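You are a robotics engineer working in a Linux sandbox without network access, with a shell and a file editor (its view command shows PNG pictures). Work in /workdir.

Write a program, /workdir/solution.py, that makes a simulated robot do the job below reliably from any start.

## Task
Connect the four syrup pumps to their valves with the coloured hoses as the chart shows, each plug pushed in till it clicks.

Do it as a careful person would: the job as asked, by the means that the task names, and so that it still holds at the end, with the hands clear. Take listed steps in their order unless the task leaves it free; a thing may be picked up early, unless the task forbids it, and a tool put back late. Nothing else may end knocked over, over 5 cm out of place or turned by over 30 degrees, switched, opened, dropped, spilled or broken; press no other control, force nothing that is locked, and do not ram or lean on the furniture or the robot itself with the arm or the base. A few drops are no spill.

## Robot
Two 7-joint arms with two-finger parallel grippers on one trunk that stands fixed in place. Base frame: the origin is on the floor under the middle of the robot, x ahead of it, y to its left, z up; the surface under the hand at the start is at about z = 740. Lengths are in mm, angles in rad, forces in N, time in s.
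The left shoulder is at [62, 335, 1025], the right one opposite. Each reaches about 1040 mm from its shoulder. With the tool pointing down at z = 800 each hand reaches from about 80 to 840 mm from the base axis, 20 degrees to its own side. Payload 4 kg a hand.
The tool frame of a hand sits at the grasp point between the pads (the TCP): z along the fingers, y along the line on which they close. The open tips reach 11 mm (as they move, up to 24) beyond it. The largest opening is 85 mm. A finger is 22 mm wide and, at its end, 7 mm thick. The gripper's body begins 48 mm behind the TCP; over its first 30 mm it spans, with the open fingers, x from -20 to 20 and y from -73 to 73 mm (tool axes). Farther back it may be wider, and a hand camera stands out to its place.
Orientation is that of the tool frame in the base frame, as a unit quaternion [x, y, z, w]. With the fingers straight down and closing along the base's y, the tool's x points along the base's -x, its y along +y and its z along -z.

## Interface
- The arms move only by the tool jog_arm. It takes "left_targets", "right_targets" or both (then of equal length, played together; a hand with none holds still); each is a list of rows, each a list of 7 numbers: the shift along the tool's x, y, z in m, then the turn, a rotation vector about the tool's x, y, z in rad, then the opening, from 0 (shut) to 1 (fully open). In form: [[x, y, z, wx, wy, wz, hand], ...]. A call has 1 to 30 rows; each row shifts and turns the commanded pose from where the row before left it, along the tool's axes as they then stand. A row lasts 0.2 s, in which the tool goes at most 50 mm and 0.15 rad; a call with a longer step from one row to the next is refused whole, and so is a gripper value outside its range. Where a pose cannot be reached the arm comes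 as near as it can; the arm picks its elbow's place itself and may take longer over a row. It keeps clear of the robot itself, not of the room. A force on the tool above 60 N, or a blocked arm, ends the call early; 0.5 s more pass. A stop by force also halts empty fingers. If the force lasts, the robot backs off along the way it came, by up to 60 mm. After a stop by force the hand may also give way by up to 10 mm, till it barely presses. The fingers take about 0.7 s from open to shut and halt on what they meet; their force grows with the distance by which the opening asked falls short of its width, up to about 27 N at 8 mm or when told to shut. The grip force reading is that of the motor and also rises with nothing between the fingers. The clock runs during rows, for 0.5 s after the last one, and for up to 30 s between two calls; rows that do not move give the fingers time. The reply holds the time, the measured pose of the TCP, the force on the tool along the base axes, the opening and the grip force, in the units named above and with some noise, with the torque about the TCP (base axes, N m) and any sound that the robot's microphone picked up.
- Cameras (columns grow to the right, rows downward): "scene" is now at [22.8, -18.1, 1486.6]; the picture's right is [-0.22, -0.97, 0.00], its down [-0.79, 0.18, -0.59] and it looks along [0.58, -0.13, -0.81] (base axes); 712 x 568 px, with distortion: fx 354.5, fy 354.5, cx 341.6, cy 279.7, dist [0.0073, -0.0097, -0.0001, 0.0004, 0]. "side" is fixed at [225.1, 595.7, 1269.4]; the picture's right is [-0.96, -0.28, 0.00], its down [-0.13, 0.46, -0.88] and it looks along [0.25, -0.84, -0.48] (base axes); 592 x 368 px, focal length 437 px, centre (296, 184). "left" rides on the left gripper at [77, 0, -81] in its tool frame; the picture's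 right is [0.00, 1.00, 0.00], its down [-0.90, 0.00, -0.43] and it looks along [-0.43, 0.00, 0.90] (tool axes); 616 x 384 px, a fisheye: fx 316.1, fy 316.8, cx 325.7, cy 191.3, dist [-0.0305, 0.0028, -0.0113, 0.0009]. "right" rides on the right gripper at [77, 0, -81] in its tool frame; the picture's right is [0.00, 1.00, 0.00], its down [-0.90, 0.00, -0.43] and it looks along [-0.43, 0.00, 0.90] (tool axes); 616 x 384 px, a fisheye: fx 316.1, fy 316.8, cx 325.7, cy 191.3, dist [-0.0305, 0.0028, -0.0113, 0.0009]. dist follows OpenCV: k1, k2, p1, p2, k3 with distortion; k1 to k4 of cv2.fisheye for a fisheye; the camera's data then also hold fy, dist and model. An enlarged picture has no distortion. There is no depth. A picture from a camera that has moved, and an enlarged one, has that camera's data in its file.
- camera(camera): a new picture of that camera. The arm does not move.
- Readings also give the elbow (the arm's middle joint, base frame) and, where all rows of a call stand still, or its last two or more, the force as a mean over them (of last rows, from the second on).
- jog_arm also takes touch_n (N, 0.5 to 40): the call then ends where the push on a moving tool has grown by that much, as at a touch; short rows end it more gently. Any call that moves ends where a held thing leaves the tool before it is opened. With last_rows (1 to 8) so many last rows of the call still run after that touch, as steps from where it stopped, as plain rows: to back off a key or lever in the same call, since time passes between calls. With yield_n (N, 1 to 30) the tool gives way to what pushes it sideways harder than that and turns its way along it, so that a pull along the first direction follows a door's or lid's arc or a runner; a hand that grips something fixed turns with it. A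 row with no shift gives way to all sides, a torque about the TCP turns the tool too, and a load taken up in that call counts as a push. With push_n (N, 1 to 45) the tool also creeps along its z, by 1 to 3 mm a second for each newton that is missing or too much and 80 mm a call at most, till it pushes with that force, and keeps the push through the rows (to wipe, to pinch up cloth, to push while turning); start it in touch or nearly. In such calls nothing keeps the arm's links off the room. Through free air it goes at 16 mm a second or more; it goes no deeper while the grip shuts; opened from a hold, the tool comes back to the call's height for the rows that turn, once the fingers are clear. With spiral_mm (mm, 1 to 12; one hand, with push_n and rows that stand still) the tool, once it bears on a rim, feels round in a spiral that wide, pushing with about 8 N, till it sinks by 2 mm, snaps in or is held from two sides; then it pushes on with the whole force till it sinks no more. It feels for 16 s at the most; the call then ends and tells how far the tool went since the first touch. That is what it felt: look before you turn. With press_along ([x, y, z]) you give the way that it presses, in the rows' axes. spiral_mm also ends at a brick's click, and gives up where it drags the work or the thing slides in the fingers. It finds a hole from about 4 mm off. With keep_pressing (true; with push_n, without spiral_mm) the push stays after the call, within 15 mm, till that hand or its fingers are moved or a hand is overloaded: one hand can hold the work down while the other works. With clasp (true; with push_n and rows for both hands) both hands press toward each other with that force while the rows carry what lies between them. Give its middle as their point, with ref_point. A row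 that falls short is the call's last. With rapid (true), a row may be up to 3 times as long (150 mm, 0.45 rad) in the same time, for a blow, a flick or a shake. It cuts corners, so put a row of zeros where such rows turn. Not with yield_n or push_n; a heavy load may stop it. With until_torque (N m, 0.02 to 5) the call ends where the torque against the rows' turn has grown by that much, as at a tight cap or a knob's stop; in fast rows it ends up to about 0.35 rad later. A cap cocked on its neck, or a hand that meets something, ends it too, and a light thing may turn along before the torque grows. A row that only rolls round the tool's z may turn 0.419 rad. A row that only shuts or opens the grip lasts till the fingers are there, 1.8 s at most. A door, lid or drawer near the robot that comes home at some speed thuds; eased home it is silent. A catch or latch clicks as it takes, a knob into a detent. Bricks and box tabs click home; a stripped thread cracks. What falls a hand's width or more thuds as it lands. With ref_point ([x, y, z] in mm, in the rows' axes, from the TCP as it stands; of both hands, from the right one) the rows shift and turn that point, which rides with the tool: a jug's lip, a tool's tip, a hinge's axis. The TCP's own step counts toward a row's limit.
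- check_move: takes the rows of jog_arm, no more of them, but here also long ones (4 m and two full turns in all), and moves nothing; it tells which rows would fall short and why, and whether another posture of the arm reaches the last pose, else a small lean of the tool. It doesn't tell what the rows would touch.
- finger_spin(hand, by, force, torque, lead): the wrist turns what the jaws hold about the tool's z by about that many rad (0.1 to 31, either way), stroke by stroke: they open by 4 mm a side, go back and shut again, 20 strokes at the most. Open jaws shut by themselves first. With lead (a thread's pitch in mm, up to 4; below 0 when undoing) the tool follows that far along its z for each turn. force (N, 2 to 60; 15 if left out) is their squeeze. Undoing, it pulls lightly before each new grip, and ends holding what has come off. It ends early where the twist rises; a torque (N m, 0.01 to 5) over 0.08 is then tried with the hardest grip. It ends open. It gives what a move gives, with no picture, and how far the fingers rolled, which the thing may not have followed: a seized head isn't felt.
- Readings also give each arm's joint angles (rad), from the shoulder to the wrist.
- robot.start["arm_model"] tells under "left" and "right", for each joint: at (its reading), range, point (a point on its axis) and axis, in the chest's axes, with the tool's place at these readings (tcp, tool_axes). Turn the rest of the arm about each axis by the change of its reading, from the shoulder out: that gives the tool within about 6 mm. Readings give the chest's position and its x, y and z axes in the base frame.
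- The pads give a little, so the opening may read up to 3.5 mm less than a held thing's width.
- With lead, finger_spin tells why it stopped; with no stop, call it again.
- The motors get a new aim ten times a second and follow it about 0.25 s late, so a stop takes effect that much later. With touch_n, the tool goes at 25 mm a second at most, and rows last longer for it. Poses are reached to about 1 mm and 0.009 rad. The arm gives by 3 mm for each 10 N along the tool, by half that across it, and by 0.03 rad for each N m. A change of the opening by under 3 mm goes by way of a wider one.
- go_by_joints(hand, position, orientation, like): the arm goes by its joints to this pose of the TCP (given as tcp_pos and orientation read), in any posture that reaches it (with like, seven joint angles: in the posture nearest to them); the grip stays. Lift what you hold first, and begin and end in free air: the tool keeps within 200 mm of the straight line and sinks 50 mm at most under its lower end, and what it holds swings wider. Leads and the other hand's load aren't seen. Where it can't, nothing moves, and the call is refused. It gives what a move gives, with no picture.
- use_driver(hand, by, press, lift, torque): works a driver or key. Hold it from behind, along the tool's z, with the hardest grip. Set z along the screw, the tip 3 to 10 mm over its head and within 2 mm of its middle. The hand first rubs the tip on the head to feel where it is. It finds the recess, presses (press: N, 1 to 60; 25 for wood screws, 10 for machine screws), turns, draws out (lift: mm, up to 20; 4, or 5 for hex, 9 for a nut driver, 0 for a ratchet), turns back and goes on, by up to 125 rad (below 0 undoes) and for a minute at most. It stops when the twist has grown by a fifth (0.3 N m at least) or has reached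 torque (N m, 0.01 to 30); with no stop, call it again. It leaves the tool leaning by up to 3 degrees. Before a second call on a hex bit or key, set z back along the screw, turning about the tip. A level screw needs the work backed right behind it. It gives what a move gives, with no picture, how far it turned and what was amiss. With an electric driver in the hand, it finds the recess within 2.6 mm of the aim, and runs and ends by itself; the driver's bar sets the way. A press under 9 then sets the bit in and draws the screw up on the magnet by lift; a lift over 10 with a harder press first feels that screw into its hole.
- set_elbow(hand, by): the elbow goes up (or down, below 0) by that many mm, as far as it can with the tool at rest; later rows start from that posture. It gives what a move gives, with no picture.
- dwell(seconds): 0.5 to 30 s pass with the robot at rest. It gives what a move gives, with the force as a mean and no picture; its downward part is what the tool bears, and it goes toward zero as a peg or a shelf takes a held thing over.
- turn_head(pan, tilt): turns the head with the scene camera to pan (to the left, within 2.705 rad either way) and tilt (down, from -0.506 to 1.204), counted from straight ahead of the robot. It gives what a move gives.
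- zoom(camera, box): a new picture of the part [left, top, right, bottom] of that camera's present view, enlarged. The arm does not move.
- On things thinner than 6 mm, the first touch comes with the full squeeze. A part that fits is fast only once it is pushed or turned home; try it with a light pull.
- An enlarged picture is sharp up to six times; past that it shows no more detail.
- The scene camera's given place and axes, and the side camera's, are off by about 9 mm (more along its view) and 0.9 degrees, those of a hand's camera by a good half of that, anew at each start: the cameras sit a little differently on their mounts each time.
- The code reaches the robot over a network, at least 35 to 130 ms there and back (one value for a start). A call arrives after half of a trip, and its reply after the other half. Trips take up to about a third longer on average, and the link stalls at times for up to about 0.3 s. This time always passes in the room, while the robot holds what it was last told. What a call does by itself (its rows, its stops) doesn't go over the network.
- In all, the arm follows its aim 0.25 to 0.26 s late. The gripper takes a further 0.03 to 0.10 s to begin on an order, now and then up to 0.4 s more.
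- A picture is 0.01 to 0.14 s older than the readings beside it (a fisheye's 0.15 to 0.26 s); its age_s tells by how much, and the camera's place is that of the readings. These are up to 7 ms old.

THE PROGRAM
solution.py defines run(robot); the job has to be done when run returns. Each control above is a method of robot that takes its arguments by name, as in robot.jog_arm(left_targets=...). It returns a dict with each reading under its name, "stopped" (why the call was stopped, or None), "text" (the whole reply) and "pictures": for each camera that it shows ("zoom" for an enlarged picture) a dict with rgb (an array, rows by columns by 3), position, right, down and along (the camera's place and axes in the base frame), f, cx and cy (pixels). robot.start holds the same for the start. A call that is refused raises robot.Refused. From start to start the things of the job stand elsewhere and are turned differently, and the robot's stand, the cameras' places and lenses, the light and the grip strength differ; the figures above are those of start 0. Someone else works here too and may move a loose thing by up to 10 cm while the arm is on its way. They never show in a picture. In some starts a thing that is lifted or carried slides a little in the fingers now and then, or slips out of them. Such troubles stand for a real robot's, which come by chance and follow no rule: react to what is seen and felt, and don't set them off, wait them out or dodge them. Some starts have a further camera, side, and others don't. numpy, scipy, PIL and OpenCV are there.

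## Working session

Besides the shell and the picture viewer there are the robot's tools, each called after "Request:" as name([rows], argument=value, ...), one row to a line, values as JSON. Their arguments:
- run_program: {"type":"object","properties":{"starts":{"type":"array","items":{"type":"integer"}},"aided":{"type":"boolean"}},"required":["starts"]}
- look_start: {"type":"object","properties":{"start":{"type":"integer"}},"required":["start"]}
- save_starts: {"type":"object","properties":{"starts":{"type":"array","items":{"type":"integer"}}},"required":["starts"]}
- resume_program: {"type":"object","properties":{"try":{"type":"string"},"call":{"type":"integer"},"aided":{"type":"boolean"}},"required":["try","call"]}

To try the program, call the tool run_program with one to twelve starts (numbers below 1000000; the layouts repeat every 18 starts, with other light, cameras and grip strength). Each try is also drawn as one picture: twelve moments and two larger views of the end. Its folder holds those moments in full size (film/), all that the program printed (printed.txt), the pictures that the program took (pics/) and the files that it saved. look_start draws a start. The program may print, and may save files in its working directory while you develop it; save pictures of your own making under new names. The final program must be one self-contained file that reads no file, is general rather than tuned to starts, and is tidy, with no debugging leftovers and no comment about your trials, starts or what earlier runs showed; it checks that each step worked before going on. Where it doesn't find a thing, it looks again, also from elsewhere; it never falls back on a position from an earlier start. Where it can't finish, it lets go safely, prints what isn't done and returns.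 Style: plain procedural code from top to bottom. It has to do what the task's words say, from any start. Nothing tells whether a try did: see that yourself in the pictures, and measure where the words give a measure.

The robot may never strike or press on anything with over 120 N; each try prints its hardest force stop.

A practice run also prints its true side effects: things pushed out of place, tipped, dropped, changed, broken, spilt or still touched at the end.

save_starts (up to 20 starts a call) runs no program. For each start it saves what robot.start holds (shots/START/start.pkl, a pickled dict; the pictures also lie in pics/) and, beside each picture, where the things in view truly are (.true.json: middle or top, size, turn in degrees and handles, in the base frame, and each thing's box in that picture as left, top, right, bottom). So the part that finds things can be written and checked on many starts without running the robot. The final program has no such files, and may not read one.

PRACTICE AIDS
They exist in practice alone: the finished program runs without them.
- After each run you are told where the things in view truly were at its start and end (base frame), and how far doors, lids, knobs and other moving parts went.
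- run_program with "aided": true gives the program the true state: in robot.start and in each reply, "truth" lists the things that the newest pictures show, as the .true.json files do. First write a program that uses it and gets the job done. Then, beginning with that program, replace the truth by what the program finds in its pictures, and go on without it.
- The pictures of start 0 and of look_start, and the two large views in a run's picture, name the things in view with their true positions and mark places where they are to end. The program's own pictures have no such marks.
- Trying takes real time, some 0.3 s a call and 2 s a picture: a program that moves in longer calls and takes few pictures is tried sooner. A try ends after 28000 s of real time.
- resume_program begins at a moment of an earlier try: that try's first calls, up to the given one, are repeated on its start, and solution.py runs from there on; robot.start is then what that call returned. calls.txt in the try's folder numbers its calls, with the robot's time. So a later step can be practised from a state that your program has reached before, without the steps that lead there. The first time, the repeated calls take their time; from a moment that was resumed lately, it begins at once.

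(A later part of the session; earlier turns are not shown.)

View /workdir/v/s.png

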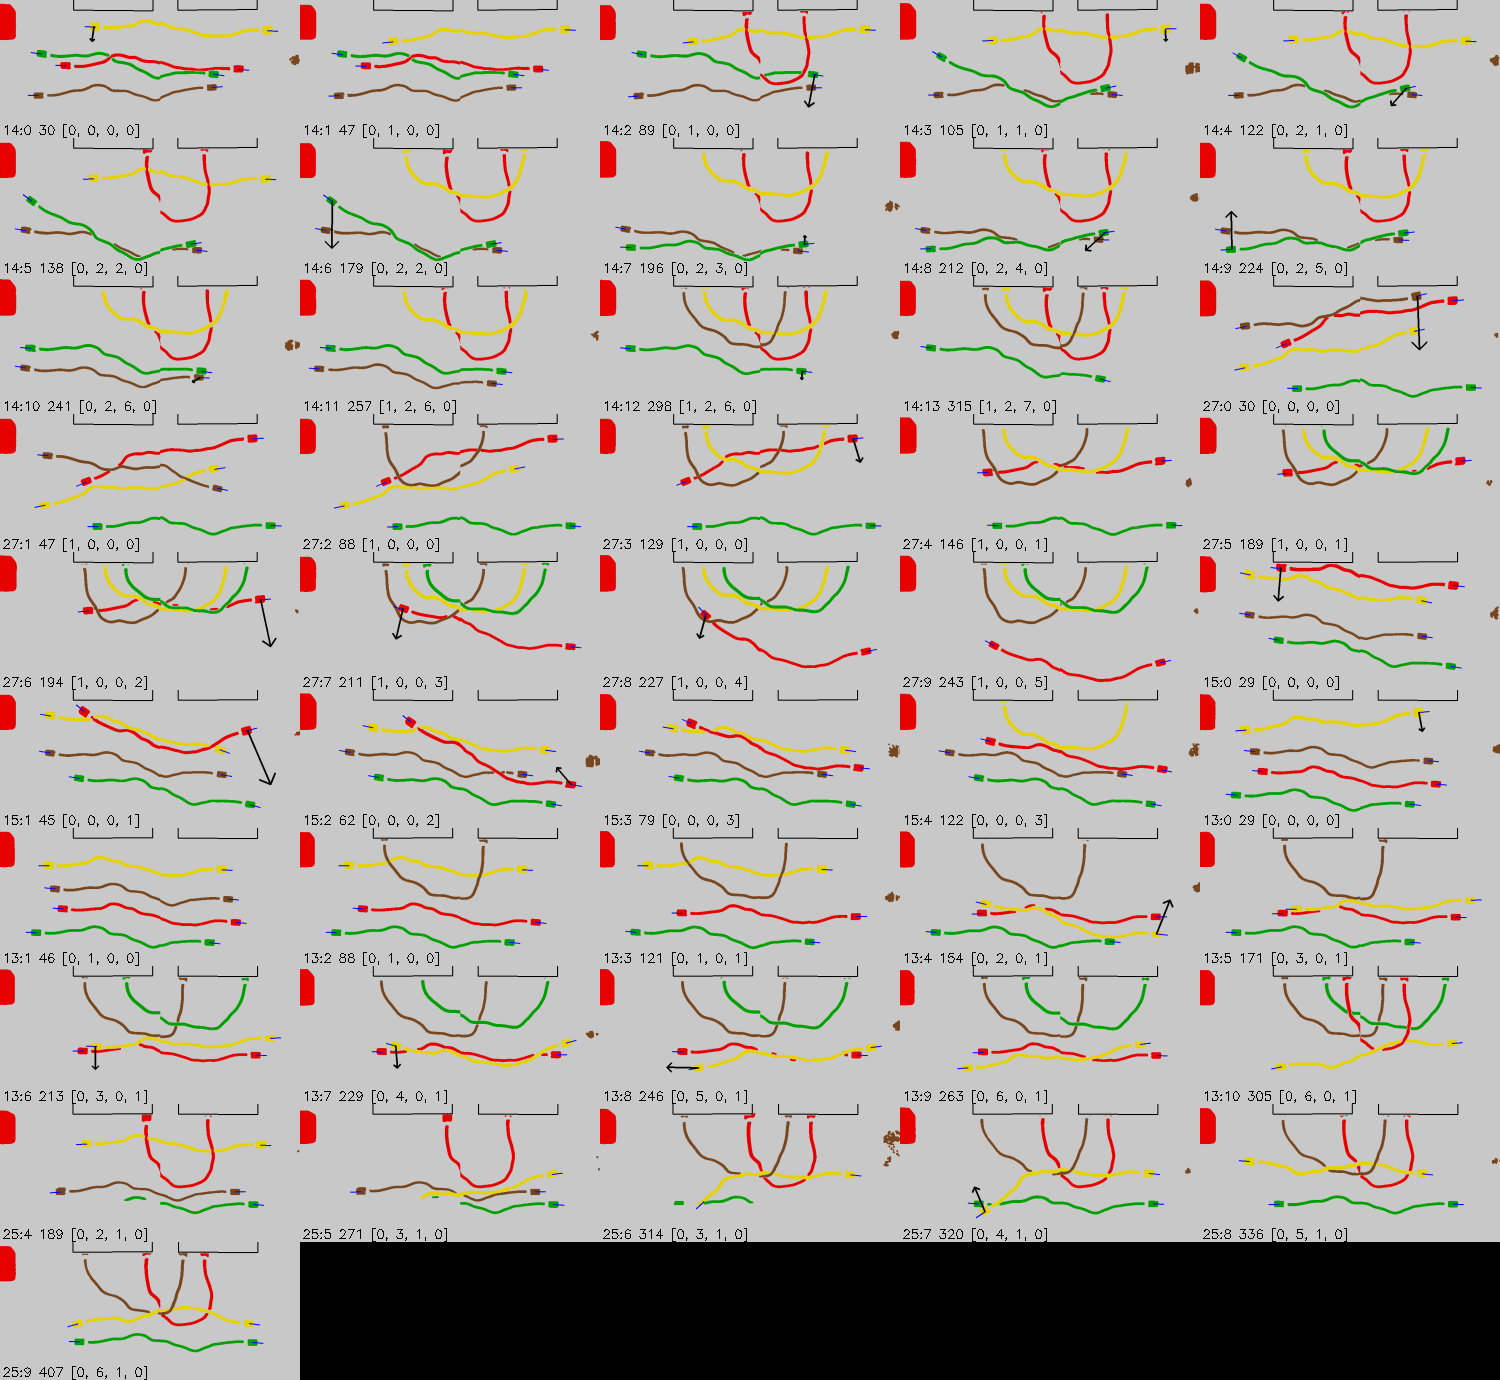

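```bash
cd /workdir; wc -l src/*.py; cat src/10_head.py src/20_motion.py
```

```text
   57 src/10_head.py
  150 src/20_motion.py
   79 src/30_camera.py
  155 src/40_boxes.py
   79 src/45_chart.py
  135 src/50_table.py
  155 src/55_plugs.py
  240 src/60_plan.py
  296 src/70_handle.py
   61 src/90_main.py
 1407 total
"""Connect the four syrup pumps to their valves with the coloured hoses, as the chart shows.

The hand cameras find the two boxes, are calibrated on the sockets and read the chart.
Then, hose by hose, each hand takes one plug, and the plugs are pushed in till they click.
Lengths are in mm, angles in rad, places in the base frame unless a name says otherwise.
"""
import contextlib
import itertools

import cv2
import numpy as np
from scipy import ndimage
from scipy.optimize import least_squares, linear_sum_assignment
from scipy.spatial.transform import Rotation

HANDS = ("left", "right")
SIDE = {"left": 1.0, "right": -1.0}
UP = np.array([0.0, 0.0, 1.0])

# Hue range (degrees) and least chroma of each hose, measured against the grey of the table.
COLOURS = {"brown": (11, 31, 0.15), "yellow": (38, 75, 0.3), "green": (80, 160, 0.16), "red": (-25, 8, 0.24)}

# The boxes. A box's frame starts on the table under the middle of its front; x goes inward.
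PITCH = 55.0
SLOTS = PITCH * np.array([1.5, 0.5, -0.5, -1.5])
SOCKET_HEIGHT = 45.0
SOCKET_RADIUS = 4.5
BOX_SIZE = (100.0, 230.0, 90.0)
CAP_INSET = 48.0
CAP_HEIGHT = {"left": 108.0, "right": 120.0}

# A plug, measured from the middle of its square body toward the nose.
BODY_LENGTH, BODY_WIDTH, BODY_ROUNDING = 26.0, 17.7, 3.0
EDGE_ROUNDING = 2.58
NOSE_TIP, NOSE_LENGTH, COLLAR_END = 29.0, 16.0, -26.0
NOSE_RADIUS, LAST_RING = 4.0, 24.45
HOSE_WIDTH = 8.0
PLUG_SPAN = 503.0

# The arms. The wrist has to keep between two distances from the shoulder.
SHOULDER = np.array([62.0, 335.0, 1025.0])
WRIST_BEHIND = 309.5
WRIST_REACH = (264.0, 715.0)
FINGER_TIP = 23.5
LEAN = 0.16
SHIFT_LIFT = 24.0
TABLE = 740.0

# The map of the table has 1 mm cells; its corner is given from the middle between the two fronts.
MAP_CORNER = np.array([-400.0, -440.0])
MAP_SHAPE = (520, 1000)
PLUG_AREA = ((-355, 30), (-365, 450))
LAYING_AREA = ((-300, -90), (-305, 390))

MOST_STEPS = 45

state = {}


# ---------------------------------------------------------------- moving

def turn(axis, angle):
    return cv2.Rodrigues(np.eye(3)["xyz".index(axis)] * angle)[0]


def heading(yaw):
    return np.array([np.cos(yaw), np.sin(yaw), 0.0])


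def unit(vector):
    return vector / np.linalg.norm(vector)


def other_hand(hand):
    return HANDS[hand == "left"]


def tool_axes(yaw, lean=0.0, roll=0.0):
    """The tool pointing down, camera behind it as seen along yaw; lean tips the fingers forward, roll to the left."""
    return turn("z", yaw) @ turn("x", roll) @ turn("y", np.pi - lean)


def measured(hand):
    reply = state["reply"]
    return np.array(reply[hand + "_tcp_pos"], float), Rotation.from_quat(reply[hand + "_orientation"]).as_matrix()


def force(hand):
    return np.array(state["reply"][hand + "_wrist_force"], float)


def width(hand):
    return state["reply"][hand + "_grip_width"]


def resync(hand):
    """Take the measured pose for the commanded one, keeping count of whole turns."""
    place, axes = measured(hand)
    roll, tip, yaw = Rotation.from_matrix(axes @ turn("y", np.pi)).as_euler("ZXY")[[1, 2, 0]]
    before = state["aim"][hand][3]
    state["aim"][hand] = np.r_[place, before + wrap(yaw - before), -tip, roll]


def wrap(angle):
    return (angle + np.pi) % (2 * np.pi) - np.pi


def jog(robot, rows, **options):
    """One jog_arm call; notes the reply and what was heard."""
    reply = robot.jog_arm(**{hand + "_targets": np.array(r).tolist() for hand, r in rows.items()}, **options)
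    state["reply"] = reply
    state["heard"] += " " + str(reply.get("heard") or "")
    return reply


def move(robot, goals, step=40.0, **options):
    """Move hands together in straight lines to goals (x, y, z, yaw, lean, roll). True if they got there."""
    goals = {hand: np.array(goal, float) for hand, goal in goals.items()}
    ways = {hand: goals[hand] - state["aim"][hand] for hand in goals}
    count = int(np.ceil(max(max(np.linalg.norm(w[:3]) / step, np.abs(w[3:]).sum() / 0.14, 1) for w in ways.values())))
    rows = {}
    for hand, way in ways.items():
        poses = [state["aim"][hand] + way * k / count for k in range(count + 1)] + [goals[hand]]
        rows[hand] = []
        for a, b in zip(poses, poses[1:]):
            back = tool_axes(*a[3:]).T
            spin = Rotation.from_matrix(back @ tool_axes(*b[3:])).as_rotvec()
            rows[hand].append([*(back @ (b - a)[:3] / 1000), *spin, state["grip"][hand]])
    for first in range(0, count + 1, 30):
        reply = jog(robot, {hand: r[first:first + 30] for hand, r in rows.items()}, **options)
        for hand in goals:
            state["aim"][hand] = goals[hand] - ways[hand] * max(0, count - first - 30) / count
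        if reply["stopped"]:
            break
    arrived = not reply["stopped"]
    for hand in goals:
        before = state["aim"][hand]
        resync(hand)
        off = state["aim"][hand] - before
        if not reply["stopped"] and np.linalg.norm(force(hand)) > 3:
            state["aim"][hand] = before
        elif reply["stopped"] or np.linalg.norm(off[:3]) > 8 or np.abs(off[3:]).max() > 0.06:
            arrived = False
        else:
            state["aim"][hand] = before + 0.3 * off
    return arrived


def shifted(hand, by):
    return state["aim"][hand] + np.r_[by, 0, 0, 0]


def drawn_back(pose, by):
    """The pose moved back along the tool's own axis."""
    return pose - np.r_[by * tool_axes(*pose[3:])[:, 2], 0, 0, 0]


def wrist_distance(hand, pose):
    return np.linalg.norm(drawn_back(pose, WRIST_BEHIND)[:3] - SHOULDER * [1, SIDE[hand], 1])


def reachable(hand, pose):
    """The pose, raised if the wrist would otherwise come too near the shoulder."""
    pose = np.array(pose, float)
    while wrist_distance(hand, pose) < WRIST_REACH[0]:
        pose[2] += 5
    return pose


def hand_yaw(hand, yaw):
    """The same yaw, counted through the outward side, to which this wrist turns freely."""
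    return SIDE[hand] * (wrap(SIDE[hand] * yaw - 2.0) + 2.0)


def set_grip(robot, hands, opening):
    """Set the opening of these hands, in mm."""
    for hand in hands:
        state["grip"][hand] = min(1.0, opening / 85.0)
    if jog(robot, {hand: [[0] * 6 + [state["grip"][hand]]] * 2 for hand in hands})["stopped"]:
        for hand in hands:
            resync(hand)


def pose_for_camera(hand, target, yaw, lean, distance, row=0.0):
    """The tool pose from which the hand camera sees target at that distance, row rad above the picture's middle."""
    axes = tool_axes(yaw, lean)
    place, along = state["mount"][hand]
    sight = axes @ turn("y", row) @ along
    return np.r_[target - distance * sight - axes @ place, yaw, lean, 0.0]


def rest_pose(hand):
    return np.array([420.0, SIDE[hand] * 350.0, TABLE + 330.0, SIDE[hand] * 0.2, 0.0, 0.0])


def take_posture(robot, hand):
    """Go to the rest pose with the elbow out and the wrist free to turn outward."""
    goal = rest_pose(hand)
    like = [0.1, 0.4, -0.6, 1.5, 0.25, 1.3, 2.45] if hand == "left" else [-0.2, 0.4, -0.7, 1.5, 0.25, 1.3, 2.35]
    joints = np.array(state["reply"][hand + "_joint angles"])
    if np.abs(joints - like).max() > 1.2:
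        with contextlib.suppress(robot.Refused):
            state["reply"] = robot.go_by_joints(hand=hand, position=goal[:3].tolist(), like=like,
                                                orientation=Rotation.from_matrix(tool_axes(*goal[3:])).as_quat().tolist())
            state["aim"][hand] = goal
            resync(hand)
    move(robot, {hand: goal})
```

```bash
cd /workdir; cat src/60_plan.py
```

```text
# ---------------------------------------------------------------- planning

def paint(height, frame, along, across, top):
    """Raise a rectangle of a height map; it is given in a frame (x, y, z, yaw)."""
    corners = box_points(frame, [[along[0], -across, 0], [along[1], -across, 0], [along[1], across, 0], [along[0], across, 0]])
    np.maximum(height, cv2.fillConvexPoly(np.zeros_like(height), map_cells(corners)[:, ::-1].copy(), top), out=height)


def loop_depth(colour):
    """How far from the fronts the hose will reach once it is connected."""
    return 312 - 0.43 * np.linalg.norm(socket_of(colour, "left") - socket_of(colour, "right"))


def loop_height(colour, margin):
    """A height map of what this hose encloses once it is connected, widened by margin."""
    left, right = (bench_local(socket_of(colour, hand))[1] for hand in HANDS)
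    ahead, aside = np.indices(MAP_SHAPE) + MAP_CORNER[:, None, None]
    across = (aside - (left + right) / 2) / ((left - right) / 2 + margin)
    along = np.minimum(ahead + 50, 0) / (loop_depth(colour) - 70 + margin)
    height = SOCKET_HEIGHT * (np.abs(across) ** 2.3 + np.abs(along) ** 2.3 < 1) * (ahead < 0).astype(np.float32)
    for hand in HANDS:
        paint(height, np.r_[socket_of(colour, hand), state["box"][hand][3]], (-55, 0), 14, SOCKET_HEIGHT + 14)
    return height


def lying_height(colour):
    """A height map of a hose that lies on the table."""
    height = 7.5 * cv2.dilate(state["map"][colour], disc(1)).astype(np.float32)
    for plug in state["plugs"][colour].values():
        paint(height, plug, (COLLAR_END, NOSE_TIP), 6, 15)
        paint(height, plug, (-BODY_LENGTH / 2, BODY_LENGTH / 2), BODY_WIDTH / 2 + 1, BODY_WIDTH + 2)
    return height


def standing_height():
    """A height map of the boxes, the connected hoses with what they enclose, and whatever else is large."""
    height = np.maximum(1, 34 * cv2.dilate(bulky_things(), disc(10))).astype(np.float32)
    for colour in state["connected"]:
        height = np.max([height, loop_height(colour, -12), SOCKET_HEIGHT * cv2.dilate(state["map"][colour], disc(5))], 0)
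    for box in state["box"].values():
        paint(height, box, (-4, BOX_SIZE[0] + 4), BOX_SIZE[1] / 2 + 4, BOX_SIZE[2] + 4)
        paint(height, box, (CAP_INSET - 28, CAP_INSET + 28), BOX_SIZE[1] / 2, CAP_HEIGHT["right"] + 12)
    return height


def obstacles(colour):
    """A height map of everything but the hose of that colour."""
    return np.max([standing_height()] + [lying_height(other) for other in waiting() if other != colour], 0)


def gripper_points(opening):
    """Points on the outside of the gripper and between its tips, in the tool frame."""
    gap = opening / 2
    profile = np.array([[11, 0, FINGER_TIP], [11, gap + 6.5, FINGER_TIP], [7.5, gap + 13.5, 17], [13, gap + 30.5, -24],
                        [20, 67.5, -70], [20, 63, -80], [37, 43, -100]])
    outline = np.linspace(profile[:-1], profile[1:], 8).reshape(-1, 3)
    sides = [outline * [x, y, 1] for x in (-1, -0.5, 0, 0.5, 1) for y in (-1, 1)]
    return np.vstack(sides + [[[x, y, -86] for x in (-56, 65, 98) for y in (-20, 20)]])


def fits(hand, pose, points, height):
    """Whether the arm reaches the pose and the gripper there is clear of everything."""
    if not WRIST_REACH[0] <= wrist_distance(hand, pose) <= WRIST_REACH[1]:
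        return False
    points = pose[:3] + points @ tool_axes(*pose[3:]).T
    return bool((points[:, 2] - TABLE >= read_map(height, points)).all())


def first_fit(hand, plug, height, options):
    """The cheapest grasp that fits, or None.

    Each option gives cost, spot, yaw, lean, roll, how far the tips pass the spot, the width held and the gap to each finger.
    """
    outlines = {opening: gripper_points(opening) for opening in {size + 2 * gap for *_, size, gap in options}}
    for _, spot, yaw, lean, roll, bite, size, gap in sorted(options, key=lambda option: option[0]):
        pose = drawn_back(np.r_[spot, hand_yaw(hand, yaw), lean, roll], FINGER_TIP - bite)
        if -0.1 <= SIDE[hand] * pose[3] <= 3.4 and fits(hand, pose, outlines[size + 2 * gap], height):
            return dict(pose=pose, size=size, opening=size + 2 * gap, plug=plug)
    return None


def crowded(plug, height):
    """Whether the plug lies on or under something."""
    outline = np.vstack([patch((COLLAR_END, NOSE_TIP), [(-5, 5)]), patch((-BODY_LENGTH / 2, BODY_LENGTH / 2), [(-10, 10)])])
    return read_map(height, box_points(plug, outline)).max() > 1


def firm_grasp(hand, plug, height):
    """A grasp that holds the plug well enough to push it in, or None."""
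    if crowded(plug, height):
        return None
    return first_fit(hand, plug, height, [
        (a + b + c + 2.5 * abs(roll), plug[:3] - back * heading(plug[3]), plug[3], LEAN, roll, bite, BODY_WIDTH, gap)
        for (back, a), (bite, b), roll, (gap, c) in itertools.product(
            ((5, 0), (8, 0.15), (3, 0.25)), ((5.8, 0), (3.8, 0.3)), (0, -0.1, 0.1, -0.2, 0.2), ((6, 0), (3, 0.1)))])


def body_grasp(hand, plug, height):
    """A grasp on the plug's body that is good enough to move it, or None. It keeps above what the plug may rest on."""
    bites = ((-1, 0), (1.8, 1)) if crowded(plug, height) else ((5.8, 0), (3.8, 0.3), (1.8, 0.8), (-1, 1.5))
    return first_fit(hand, plug, height, [
        (a + b + c + 3 * abs(roll) + flip, plug[:3] - back * heading(plug[3]), plug[3] + flip, 0.0, roll, bite, BODY_WIDTH, gap)
        for (back, a), (bite, b), roll, (gap, c), flip in itertools.product(
            ((3, 0), (8, 0.3), (11, 0.8), (-2, 0.3), (-8, 0.8)), bites,
            (0, -0.1, 0.1, -0.2, 0.2, -0.3, 0.3, -0.4, 0.4), ((6, 0), (3, 0.1)), (0, np.pi))])


def hose_grasp(hand, colour, plug, height):
    """A grasp on the hose, as near to the plug as can be, or None."""
    return first_fit(hand, plug, height, [
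        (0.1 * k + abs(roll) - gap / 100 + flip, point[:3], point[3] + flip, 0.0, roll, 2.3 - 12 * abs(roll), HOSE_WIDTH, gap)
        for k, point in enumerate(trace_hose(colour, plug)[1:36])
        for roll, gap, flip in itertools.product((0, -0.08, 0.08), (8, 5), (0, np.pi))])


def free_place(hand, colour, wanted, anchor, span, before=(), check=lambda place: True):
    """A place (x, y, z, yaw) near the wanted one where a plug can be laid and later taken well, or None.

    It lies span from the anchor, the hose's other plug, if that is known. before names hoses that will be connected first.
    """
    room = ndimage.distance_transform_edt(obstacles(colour) <= 1)
    places = bench_points(patch(LAYING_AREA[0], [LAYING_AREA[1]])[::7] + BODY_WIDTH / 2 * UP)
    cost = np.linalg.norm(places[:, :2] - wanted[:2], axis=1)
    yaws = np.full(len(places), state["box"][hand][3] + SIDE[hand] * np.pi / 2)
    if anchor is not None:
        away = places[:, :2] - anchor[:2]
        slack = span - np.linalg.norm(away, axis=1)
        cost += 5 * np.maximum(slack, 0) + 3 * np.maximum(-slack - 8, 0)
        yaws = np.arctan2(away[:, 1], away[:, 0])
    ways = np.stack([np.cos(yaws), np.sin(yaws), 0 * yaws], 1)
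    clear = np.min([read_map(room, places + along * ways) + extra for along, extra in ((-50, 14), (-16, 0), (6, 0), (29, 12))], 0)
    cost += 25 * np.maximum(26 - clear, 0) + 3 * np.maximum(40 - clear, 0)
    for other in COLOURS.keys() - {colour}:
        cost += (300 if other in (*before, *state["connected"]) else 25) * (read_map(loop_height(other, 55), places) > 0)
    for k in np.argsort(cost)[:2000]:
        place = np.r_[places[k], yaws[k]]
        upright = drawn_back(np.r_[place, LEAN, 0], FINGER_TIP - 5.8)
        if WRIST_REACH[0] + 10 < wrist_distance(hand, upright) < WRIST_REACH[1] - 10 and check(place):
            return place
    return None


def carried(pose, plug, place):
    """The tool pose that takes a plug, held from pose, to another place."""
    spin = wrap(place[3] - plug[3])
    return np.r_[place[:3] + turn("z", spin) @ (pose[:3] - plug[:3]), pose[3] + spin, pose[4:]]


def shifted_grasp(grasp, place):
    """The tool pose that brings the plug to that place; one held by its hose is not turned."""
    return carried(grasp["pose"], grasp["plug"], place if grasp["size"] == BODY_WIDTH else np.r_[place[:3], grasp["plug"][3]])


def plan_shift(hand, colour, before=(), far=False):
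    """A grasp on one end of a hose and a better place for its plug, with a clear way between; or None.

    With far, the hose is drawn out along its length, which brings its other end along.
    """
    plugs, height = state["plugs"][colour], obstacles(colour)
    plug = plugs[hand]
    wanted, anchor = plug, plugs.get(other_hand(hand))
    if far:
        wanted, anchor = bench_points([-250, bench_local(plug[:3])[1] + SIDE[hand] * 90, 0]), None
    span = None if anchor is None else np.linalg.norm(plug[:2] - anchor[:2])
    grasps = [body_grasp(hand, plug, height), hose_grasp(hand, colour, plug, height)]
    for grasp in filter(None, grasps[::-1] if state["setbacks"][colour] % 4 == 3 else grasps):
        points = gripper_points(grasp["opening"])

        def check(place):
            goal = shifted_grasp(grasp, place)
            way = np.linspace(goal, drawn_back(grasp["pose"], 4), 9)[:-1] + np.r_[SHIFT_LIFT * UP, 0, 0, 0]
            return (np.linalg.norm(place[:2] - plug[:2]) > (60 if far else 20) and -0.1 < SIDE[hand] * goal[3] < 4.2
                    and all(fits(hand, pose, points, height) for pose in (goal + np.r_[UP, 0, 0, 0], *way)))

        place = free_place(hand, colour, wanted, anchor, span, before, check)
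        if place is not None:
            return grasp, place
    return None


def ranked_orders():
    """The orders in which to connect the hoses, best first, each with the ends to move first and the hoses ahead of each."""
    colours = [colour for colour in waiting() if state["plugs"][colour]]
    ends = [(colour, hand) for colour in colours for hand in state["plugs"][colour]]
    standing = standing_height()
    shapes = {(colour, done): np.maximum(standing, loop_height(colour, 12) if done else lying_height(colour))
              for colour in colours for done in (False, True)}
    stuck, blocked, trapped, above, ahead = {}, {}, {}, {}, {}
    for colour, hand in ends:
        plug, others = state["plugs"][colour][hand], [other for other in colours if other != colour]
        stuck[colour, hand] = firm_grasp(hand, plug, standing) is None
        blocked[colour, hand] = {key for key, height in shapes.items() if key[0] != colour and firm_grasp(hand, plug, height) is None}
        trapped[colour, hand] = [other for other in others if (other, True) in blocked[colour, hand]
                                 and body_grasp(hand, plug, shapes[other, True]) is None]
        above[colour] = above.get(colour, set()) | lying_on(colour, trace_hose(colour, plug))
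        ahead[colour] = ahead.get(colour, 0) + bench_local(plug[:3])[0]
    ranked = []
    for order in filter(None, itertools.permutations(colours)):
        cost, moves = 0.0, []
        for number, colour in enumerate(order):
            before, after = order[:number], order[number + 1:]
            cost += 1.5 * len(above[colour] & set(after)) + 0.2 * sum(ahead[other] > ahead[colour] for other in after)
            cost += len(after) * (0.3 * state["setbacks"][colour] + 3 * (len(state["plugs"][colour]) < 2))
            for hand in state["plugs"][colour]:
                if stuck[colour, hand] or any((other, other in before) in blocked[colour, hand] for other in order):
                    # An end is moved when its turn comes, or before a connected hose would shut it in.
                    when = min([number] + [order.index(other) for other in trapped[colour, hand]])
                    cost += 1 + 2 * len(above[colour] & set(order[when:]))
                    if when == 0:
                        moves.append((colour, hand, before))
        ranked.append((cost, order, moves))
    return [(order, moves) for _, order, moves in sorted(ranked, key=lambda entry: entry[0])]


def next_step():
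    """What to do next: (colour, None) to connect a hose, (colour, what plan_shift takes) to move an end first, or None."""
    tried = set()
    for order, moves in ranked_orders():
        first = order[0]
        if first in tried:
            continue
        tried.add(first)
        print("choices", order, [move[:2] for move in moves])
        own = [hand for colour, hand, _ in moves if colour == first]
        steps = [(colour, dict(hand=hand, before=before)) for colour, hand, before in moves
                 if colour == first or state["setbacks"][colour] < 4]
        whole = len(state["plugs"][first]) == 2
        if not whole:
            steps = [(first, dict(hand=hand, far=True)) for hand in state["plugs"][first]]
        elif len(own) == 1 and state["setbacks"][first]:
            steps.insert(0 if state["setbacks"][first] % 3 == 2 else len(steps), (first, dict(hand=other_hand(own[0]), far=True)))
        for colour, shift in steps:
            if plan_shift(colour=colour, **shift):
                return colour, shift
        if whole and not own:
            return first, None
        state["setbacks"][first] += 1
    return None
```

```bash
cd /workdir; cat src/70_handle.py src/90_main.py
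```

```text
# ---------------------------------------------------------------- handling

def hover(robot, colour, hands):
    """Look at these plugs of a hose from close above and note their exact places. False if one is not there."""
    plugs = state["plugs"][colour]
    for _ in range(3):
        yaws = {hand: SIDE[hand] * np.clip(SIDE[hand] * hand_yaw(hand, plugs[hand][3]), 0, 3.3) for hand in hands}
        move(robot, {hand: reachable(hand, [*plugs[hand][:2], TABLE + 160, yaws[hand], LEAN, 0]) if hand in hands else rest_pose(hand)
                     for hand in HANDS})
        seen = {hand: inspect_plug(robot, hand, colour, plugs[hand]) for hand in hands}
        if any(plug is None for plug in seen.values()):
            print("! hover lost")
            return False
        still = all(np.linalg.norm(seen[hand][:2] - plugs[hand][:2]) < 15 for hand in hands)
        plugs.update(seen)
        if still:
            return True
        print("! hover moved")
    return False


def take(robot, hand, grasp, colour=None):
    """Go down on a planned grasp and shut the fingers. True if they hold what they should.

    With its colour given, a lying plug gets a last look on the way down.
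    """
    pose, plug = grasp["pose"], grasp["plug"]
    state["grip"][hand] = grasp["opening"] / 85
    move(robot, {hand: reachable(hand, drawn_back(pose, 135))})
    if not move(robot, {hand: drawn_back(pose, 55)}, step=25):
        print("! no way down")
        return False
    if colour:
        seen = inspect_plug(robot, hand, colour, plug)
        if seen is None or np.linalg.norm(seen[:2] - plug[:2]) > (7 if grasp["size"] == BODY_WIDTH else 4) or abs(wrap(seen[3] - plug[3])) > 0.25:
            print("! not there", seen, plug)
            return False
        pose, plug = carried(pose, plug, seen), seen
    move(robot, {hand: drawn_back(pose, 26)}, step=15)
    move(robot, {hand: pose}, step=3, touch_n=4)
    short = (pose[:3] - measured(hand)[0]) @ tool_axes(*pose[3:])[:, 2]
    print("take", hand, colour or "hose", round(short, 1), pose)
    if short > 4.5:
        return False
    set_grip(robot, [hand], 0)
    place, axes = measured(hand)
    state["held"][hand] = dict(middle=axes.T @ (plug[:3] - place) * [1, 0, 1], lean=pose[4])
    grasp.update(pose=state["aim"][hand].copy(), plug=plug)
    return abs(width(hand) - grasp["size"]) < 4


def let_go(robot, hands):
    """Open the fingers a little, draw them out and go up."""
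    for hand in hands:
        if state["held"].pop(hand, None):
            state["grip"][hand] = (max(width(hand), HOSE_WIDTH) + 10) / 85
    jog(robot, {hand: [[0] * 6 + [state["grip"][hand]]] * 3 for hand in hands})
    low = [hand for hand in hands if state["aim"][hand][2] < TABLE + 150]
    if low:
        move(robot, {hand: drawn_back(state["aim"][hand], 30) for hand in low}, step=10)
        move(robot, {hand: reachable(hand, drawn_back(state["aim"][hand], TABLE + 190 - state["aim"][hand][2])) for hand in low})


def set_down(robot, goals):
    """Lower what the hands hold to these poses, gently, and let go."""
    move(robot, {hand: goal + np.r_[SHIFT_LIFT * UP, 0, 0, 0] for hand, goal in goals.items()}, step=15)
    for hand, goal in goals.items():
        move(robot, {hand: goal + np.r_[UP, 0, 0, 0]}, step=3, touch_n=3)
    let_go(robot, list(goals))


def shift_end(robot, colour, hand, **how):
    """Move one end of a hose to a place where its plug can be taken well."""
    plan = hover(robot, colour, [hand]) and plan_shift(hand, colour, **how)
    if not plan:
        return
    grasp, place = plan
    print("shift", hand, colour, grasp["plug"], place, how)
    by_body = grasp["size"] == BODY_WIDTH
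    if take(robot, hand, grasp, colour if by_body else None) and move(robot, {hand: drawn_back(state["aim"][hand], SHIFT_LIFT)}, step=10):
        set_down(robot, {hand: shifted_grasp(grasp, place)})
    else:
        let_go(robot, [hand])


def pose_for_plug(hand, middle, yaw):
    """The tool pose that has the held plug level, its body's middle there and its nose toward yaw."""
    held = state["held"][hand]
    return np.r_[middle - tool_axes(yaw, held["lean"]) @ held["middle"], yaw, held["lean"], 0.0]


def pose_at_socket(hand, colour, gap, above=0.0):
    """The tool pose that has the held plug's nose that far before its socket."""
    yaw = state["box"][hand][3]
    return pose_for_plug(hand, socket_of(colour, hand) - (gap + NOSE_TIP) * heading(yaw) + above * UP, yaw)


def carry(robot, goals, step=25.0):
    """Move the hands that hold the plugs; False if they were stopped or one has lost its plug."""
    move(robot, {hand: reachable(hand, goal) for hand, goal in goals.items()}, step=step)
    return not state["reply"]["stopped"] and all(holding(hand) for hand in goals)


def bring_over(robot, colour):
    """Lift the hose by both plugs, draw it out from under the connected ones and bend it to its sockets."""
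    if not carry(robot, {hand: drawn_back(state["aim"][hand], 35) for hand in HANDS}, 12):
        return False
    places = np.array([bench_local(state["aim"][hand][:3]) for hand in HANDS])
    depth = max([100] + [loop_depth(other) + 25 for other in state["connected"]])
    places[:, 0] = np.maximum(places[:, 0] + min(0, -depth - places[:, 0].max()), -depth - 60)
    places[:, 2] = 150
    return (carry(robot, {hand: np.r_[bench_points(place), state["aim"][hand][3], LEAN, 0] for hand, place in zip(HANDS, places)})
            and carry(robot, {hand: pose_at_socket(hand, colour, 35, 80) for hand in HANDS})
            and carry(robot, {hand: pose_at_socket(hand, colour, 16) for hand in HANDS}, 15))


def lay_down(robot, colour):
    """Put the hose back on the table, stretched out, with the hands that still hold it."""
    hands = [hand for hand in state["held"] if width(hand) > HOSE_WIDTH / 2]
    print("! lay down", hands)
    for hand in HANDS:
        if hand not in hands:
            let_go(robot, [hand])
            move(robot, {hand: rest_pose(hand)})
    goals, place = {}, None
    for hand in hands:
        wanted = np.r_[bench_points([-230, SIDE[hand] * 260, BODY_WIDTH / 2]), SIDE[hand] * np.pi / 2]
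        place = free_place(hand, colour, wanted, place, PLUG_SPAN)
        place = wanted if place is None else place
        goals[hand] = pose_for_plug(hand, place[:3], hand_yaw(hand, place[3]))
    if not hands:
        return
    carry(robot, {hand: shifted(hand, max(0, TABLE + 150 - state["aim"][hand][2]) * UP - 20 * heading(state["box"][hand][3]))
                  for hand in hands})
    if len(hands) == 1:
        # From high up the free end hangs over the table, and the hose is paid out from there.
        hand = hands[0]
        carry(robot, {hand: np.r_[bench_points([bench_local(place[:3])[0], SIDE[hand] * 160, 350]), goals[hand][3:]]}, 20)
    carry(robot, {hand: goal + np.r_[90 * UP, 0, 0, 0] for hand, goal in goals.items()}, 20)
    set_down(robot, goals)


# ---------------------------------------------------------------- plugging in

def line_up(robot, hand, colour, trim):
    """Bring the nose, level but for trim, just before its socket by a picture that shows both. False if the hold is lost."""
    socket, aside = socket_of(colour, hand), heading(state["box"][hand][3] + np.pi / 2)
    way = pose_at_socket(hand, colour, 16) - state["aim"][hand]
    if np.linalg.norm(way[:3]) > 3 or np.abs(way[3:]).max() > 0.03:
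        move(robot, {hand: pose_at_socket(hand, colour, 16)}, step=6)
    view = inspect_held(robot, hand, [socket + 12 * UP, socket - 12 * UP])
    if view is None:
        return False
    seen = find_socket(view, hand, socket)
    across = 0.0 if seen is None else (seen - socket) @ aside - state["held"][hand]["aside"]
    print("line up", hand, None if seen is None else seen - socket, round(across, 1))
    goal = pose_at_socket(hand, colour, 5) + np.r_[across * aside, 0, 0, 0]
    move(robot, {hand: pivoted(goal, socket, goal[3:] + [0, trim, 0])}, step=5)
    return holding(hand)


def pivoted(pose, point, angles):
    """The pose turned to these angles about a point that rides with the tool."""
    return np.r_[point + tool_axes(*angles) @ tool_axes(*pose[3:]).T @ (pose[:3] - point), angles]


def nose_tip(hand):
    middle, axes = held_plug(hand)
    return middle + NOSE_TIP * axes[:, 0]


def nose_depth(hand, colour):
    """How far the held plug's nose is inside its socket."""
    return (nose_tip(hand) - socket_of(colour, hand)) @ heading(state["box"][hand][3])


def slide(robot, hand, colour, depth, step, **options):
    """Move the held plug along its socket's axis till the nose is asked to be that deep."""
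    inward = heading(state["box"][hand][3])
    way = depth - nose_depth(hand, colour) - (state["aim"][hand][:3] - measured(hand)[0]) @ inward
    return move(robot, {hand: shifted(hand, way * inward)}, step=step, **options)


def feel_for_socket(robot, hand, colour):
    """With the nose on the rim, feel round for the hole, then set the tool straight again."""
    angles, inward = state["aim"][hand][3:], heading(state["box"][hand][3])
    jog(robot, {hand: [[0] * 7] * 3}, push_n=12, spiral_mm=6, press_along=(measured(hand)[1].T @ inward).tolist())
    resync(hand)
    move(robot, {hand: pivoted(state["aim"][hand], socket_of(colour, hand), angles)})


def press_home(robot, hand, colour):
    """Push on, harder step by step. True if the plug clicked and then withstands a light pull."""
    for beyond in (5, 9, 13, 17):
        if "snap" in state["heard"]:
            break
        moving = slide(robot, hand, colour, NOSE_LENGTH + beyond, 2, touch_n=24)
        print("push", hand, colour, nose_tip(hand) - socket_of(colour, hand), state["heard"], force(hand))
        if not moving or np.linalg.norm(force(hand)) > 23:
            break
    if "snap" not in state["heard"]:
        return False
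    seated = nose_depth(hand, colour) - 1
    slide(robot, hand, colour, seated, 2)
    holds = not slide(robot, hand, colour, seated - 5, 0.5, touch_n=3)
    slide(robot, hand, colour, seated + 0.5, 1)
    print("pull", holds, state["heard"])
    return holds and "pop" not in state["heard"]


def push_in(robot, hand, colour):
    """Push the held plug into its socket. True once it has clicked; if not, it is drawn back out."""
    for trim in (0.0, 0.0, 0.05, -0.05):
        if not line_up(robot, hand, colour, trim):
            break
        state["heard"] = ""
        slide(robot, hand, colour, 9, 2, touch_n=6)
        if nose_depth(hand, colour) < 5:
            feel_for_socket(robot, hand, colour)
        if press_home(robot, hand, colour):
            return True
        print("! miss")
        slide(robot, hand, colour, -16, 4)
    return False


def plug_in(robot, colour):
    """Push in both plugs, held before their sockets. If one fails, none is left in: the hose goes back on the table."""
    seated = []
    for hand in HANDS:
        if not all(holding(each) for each in HANDS) or not push_in(robot, hand, colour):
            for each in seated:
                slide(robot, each, colour, -16, 3)
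            lay_down(robot, colour)
            return
        seated.append(hand)
    state["heard"] = ""
    let_go(robot, HANDS)
    state["connected"].add(colour)


def connect(robot, colour):
    """Take a hose by both plugs and plug it in."""
    if not hover(robot, colour, HANDS):
        return
    height = obstacles(colour)
    grasps = {hand: firm_grasp(hand, state["plugs"][colour][hand], height) for hand in HANDS}
    for hand in HANDS:
        if grasps[hand] is None:
            print("! poor", hand)
            shift_end(robot, colour, hand)
            return
    for hand in HANDS:
        if not take(robot, hand, grasps[hand], colour) or inspect_held(robot, hand, lying=True) is None:
            let_go(robot, HANDS)
            if state["setbacks"][colour] % 2:
                shift_end(robot, colour, hand)
            return
    if bring_over(robot, colour):
        plug_in(robot, colour)
    else:
        lay_down(robot, colour)


def redo(robot, colour, gaps):
    """Take a hose that has come loose by the plugs still at their sockets, pull them out and start on it afresh."""
    print("! redo", colour, gaps)
    state["connected"].discard(colour)
    move(robot, {hand: rest_pose(hand) for hand in HANDS})
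    for hand, gap in gaps.items():
        yaw = state["box"][hand][3]
        plug = np.r_[socket_of(colour, hand) - (gap + BODY_LENGTH / 2) * heading(yaw), yaw]
        pose = drawn_back(np.r_[plug[:3] - 5 * heading(yaw), yaw, LEAN, 0], FINGER_TIP - 5.8)
        if not take(robot, hand, dict(pose=pose, plug=plug, size=BODY_WIDTH, opening=BODY_WIDTH + 12)):
            let_go(robot, HANDS)
            state["connected"].add(colour)
            return
    for hand in gaps:
        slide(robot, hand, colour, -16, 3)
    plug_in(robot, colour)


def check_connections(robot):
    """Look at the plugs of the connected hoses and redo one that is not fully in. True if all were in."""
    gaps = {hand: gaps_at_sockets(robot, hand) for hand in HANDS}
    flush = {hand: np.clip(np.median([1.0, *gaps[hand].values()]), -1, 2.5) for hand in HANDS}
    print("gaps", {hand: {c: round(float(g), 1) for c, g in gaps[hand].items()} for hand in HANDS})
    for colour in [colour for colour in COLOURS if colour in state["connected"]]:
        found = {hand: gaps[hand][colour] for hand in HANDS if colour in gaps[hand]}
        if len(found) < 2 or any(gap > flush[hand] + 2.3 for hand, gap in found.items()):
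            redo(robot, colour, found)
            return False
    state["heard"] = ""
    return True


# ---------------------------------------------------------------- the job

def begin(robot):
    state.update(reply=robot.start, heard="", aim={}, grip={}, fix={}, lens={}, mount={}, box={}, held={},
                 connected=set(), setbacks=dict.fromkeys(COLOURS, 0))
    for hand in HANDS:
        state["aim"][hand] = np.zeros(6)
        resync(hand)
        state["grip"][hand] = min(1.0, width(hand) / 85.0)
        state["fix"][hand] = np.zeros(6)
        place, axes = measured(hand)
        lens = view_of(robot.start["pictures"][hand], state["fix"][hand])
        state["lens"][hand] = dict(lens, origin=axes.T @ (lens["origin"] - place), axes=axes.T @ lens["axes"])
        state["mount"][hand] = (state["lens"][hand]["origin"], state["lens"][hand]["axes"][:, 2])


def do_job(robot):
    """Returns what is not done, or None when all the hoses are connected and checked."""
    for hand in HANDS:
        take_posture(robot, hand)
    labels = find_boxes(robot)
    if labels is None:
        return "the sockets were not found, so no hose is connected"
    state["lines"] = study_chart(robot, labels)
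    if state["lines"] is None:
        return "the chart could not be read, so no hose is connected"
    print(state["box"], state["lines"])
    idle = 0
    for _ in range(MOST_STEPS):
        if state["connected"] and (not waiting() or "pop" in state["heard"]) and not check_connections(robot):
            continue
        if not waiting():
            return None
        survey(robot, idle + sum(state["setbacks"].values()))
        step = next_step()
        if step is None:
            idle += 1
            if idle > 5:
                break
            continue
        colour, shift = step
        if shift:
            shift_end(robot, colour, **shift)
        else:
            connect(robot, colour)
        state["setbacks"][colour] += colour in waiting()
    return "not connected: " + ", ".join(waiting()) if waiting() else "a plug does not seem to be fully in"


def run(robot):
    begin(robot)
    try:
        trouble = do_job(robot)
    except robot.Refused as refusal:
        trouble = f"a move was refused ({refusal}); not connected: " + ", ".join(waiting())
        if state["held"]:
            set_down(robot, {hand: np.r_[state["aim"][hand][:2], TABLE + FINGER_TIP + 3, state["aim"][hand][3:]] for hand in state["held"]})
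    move(robot, {hand: rest_pose(hand) for hand in HANDS})
    print("Not done: " + trouble if trouble else "All four hoses are connected.")
```

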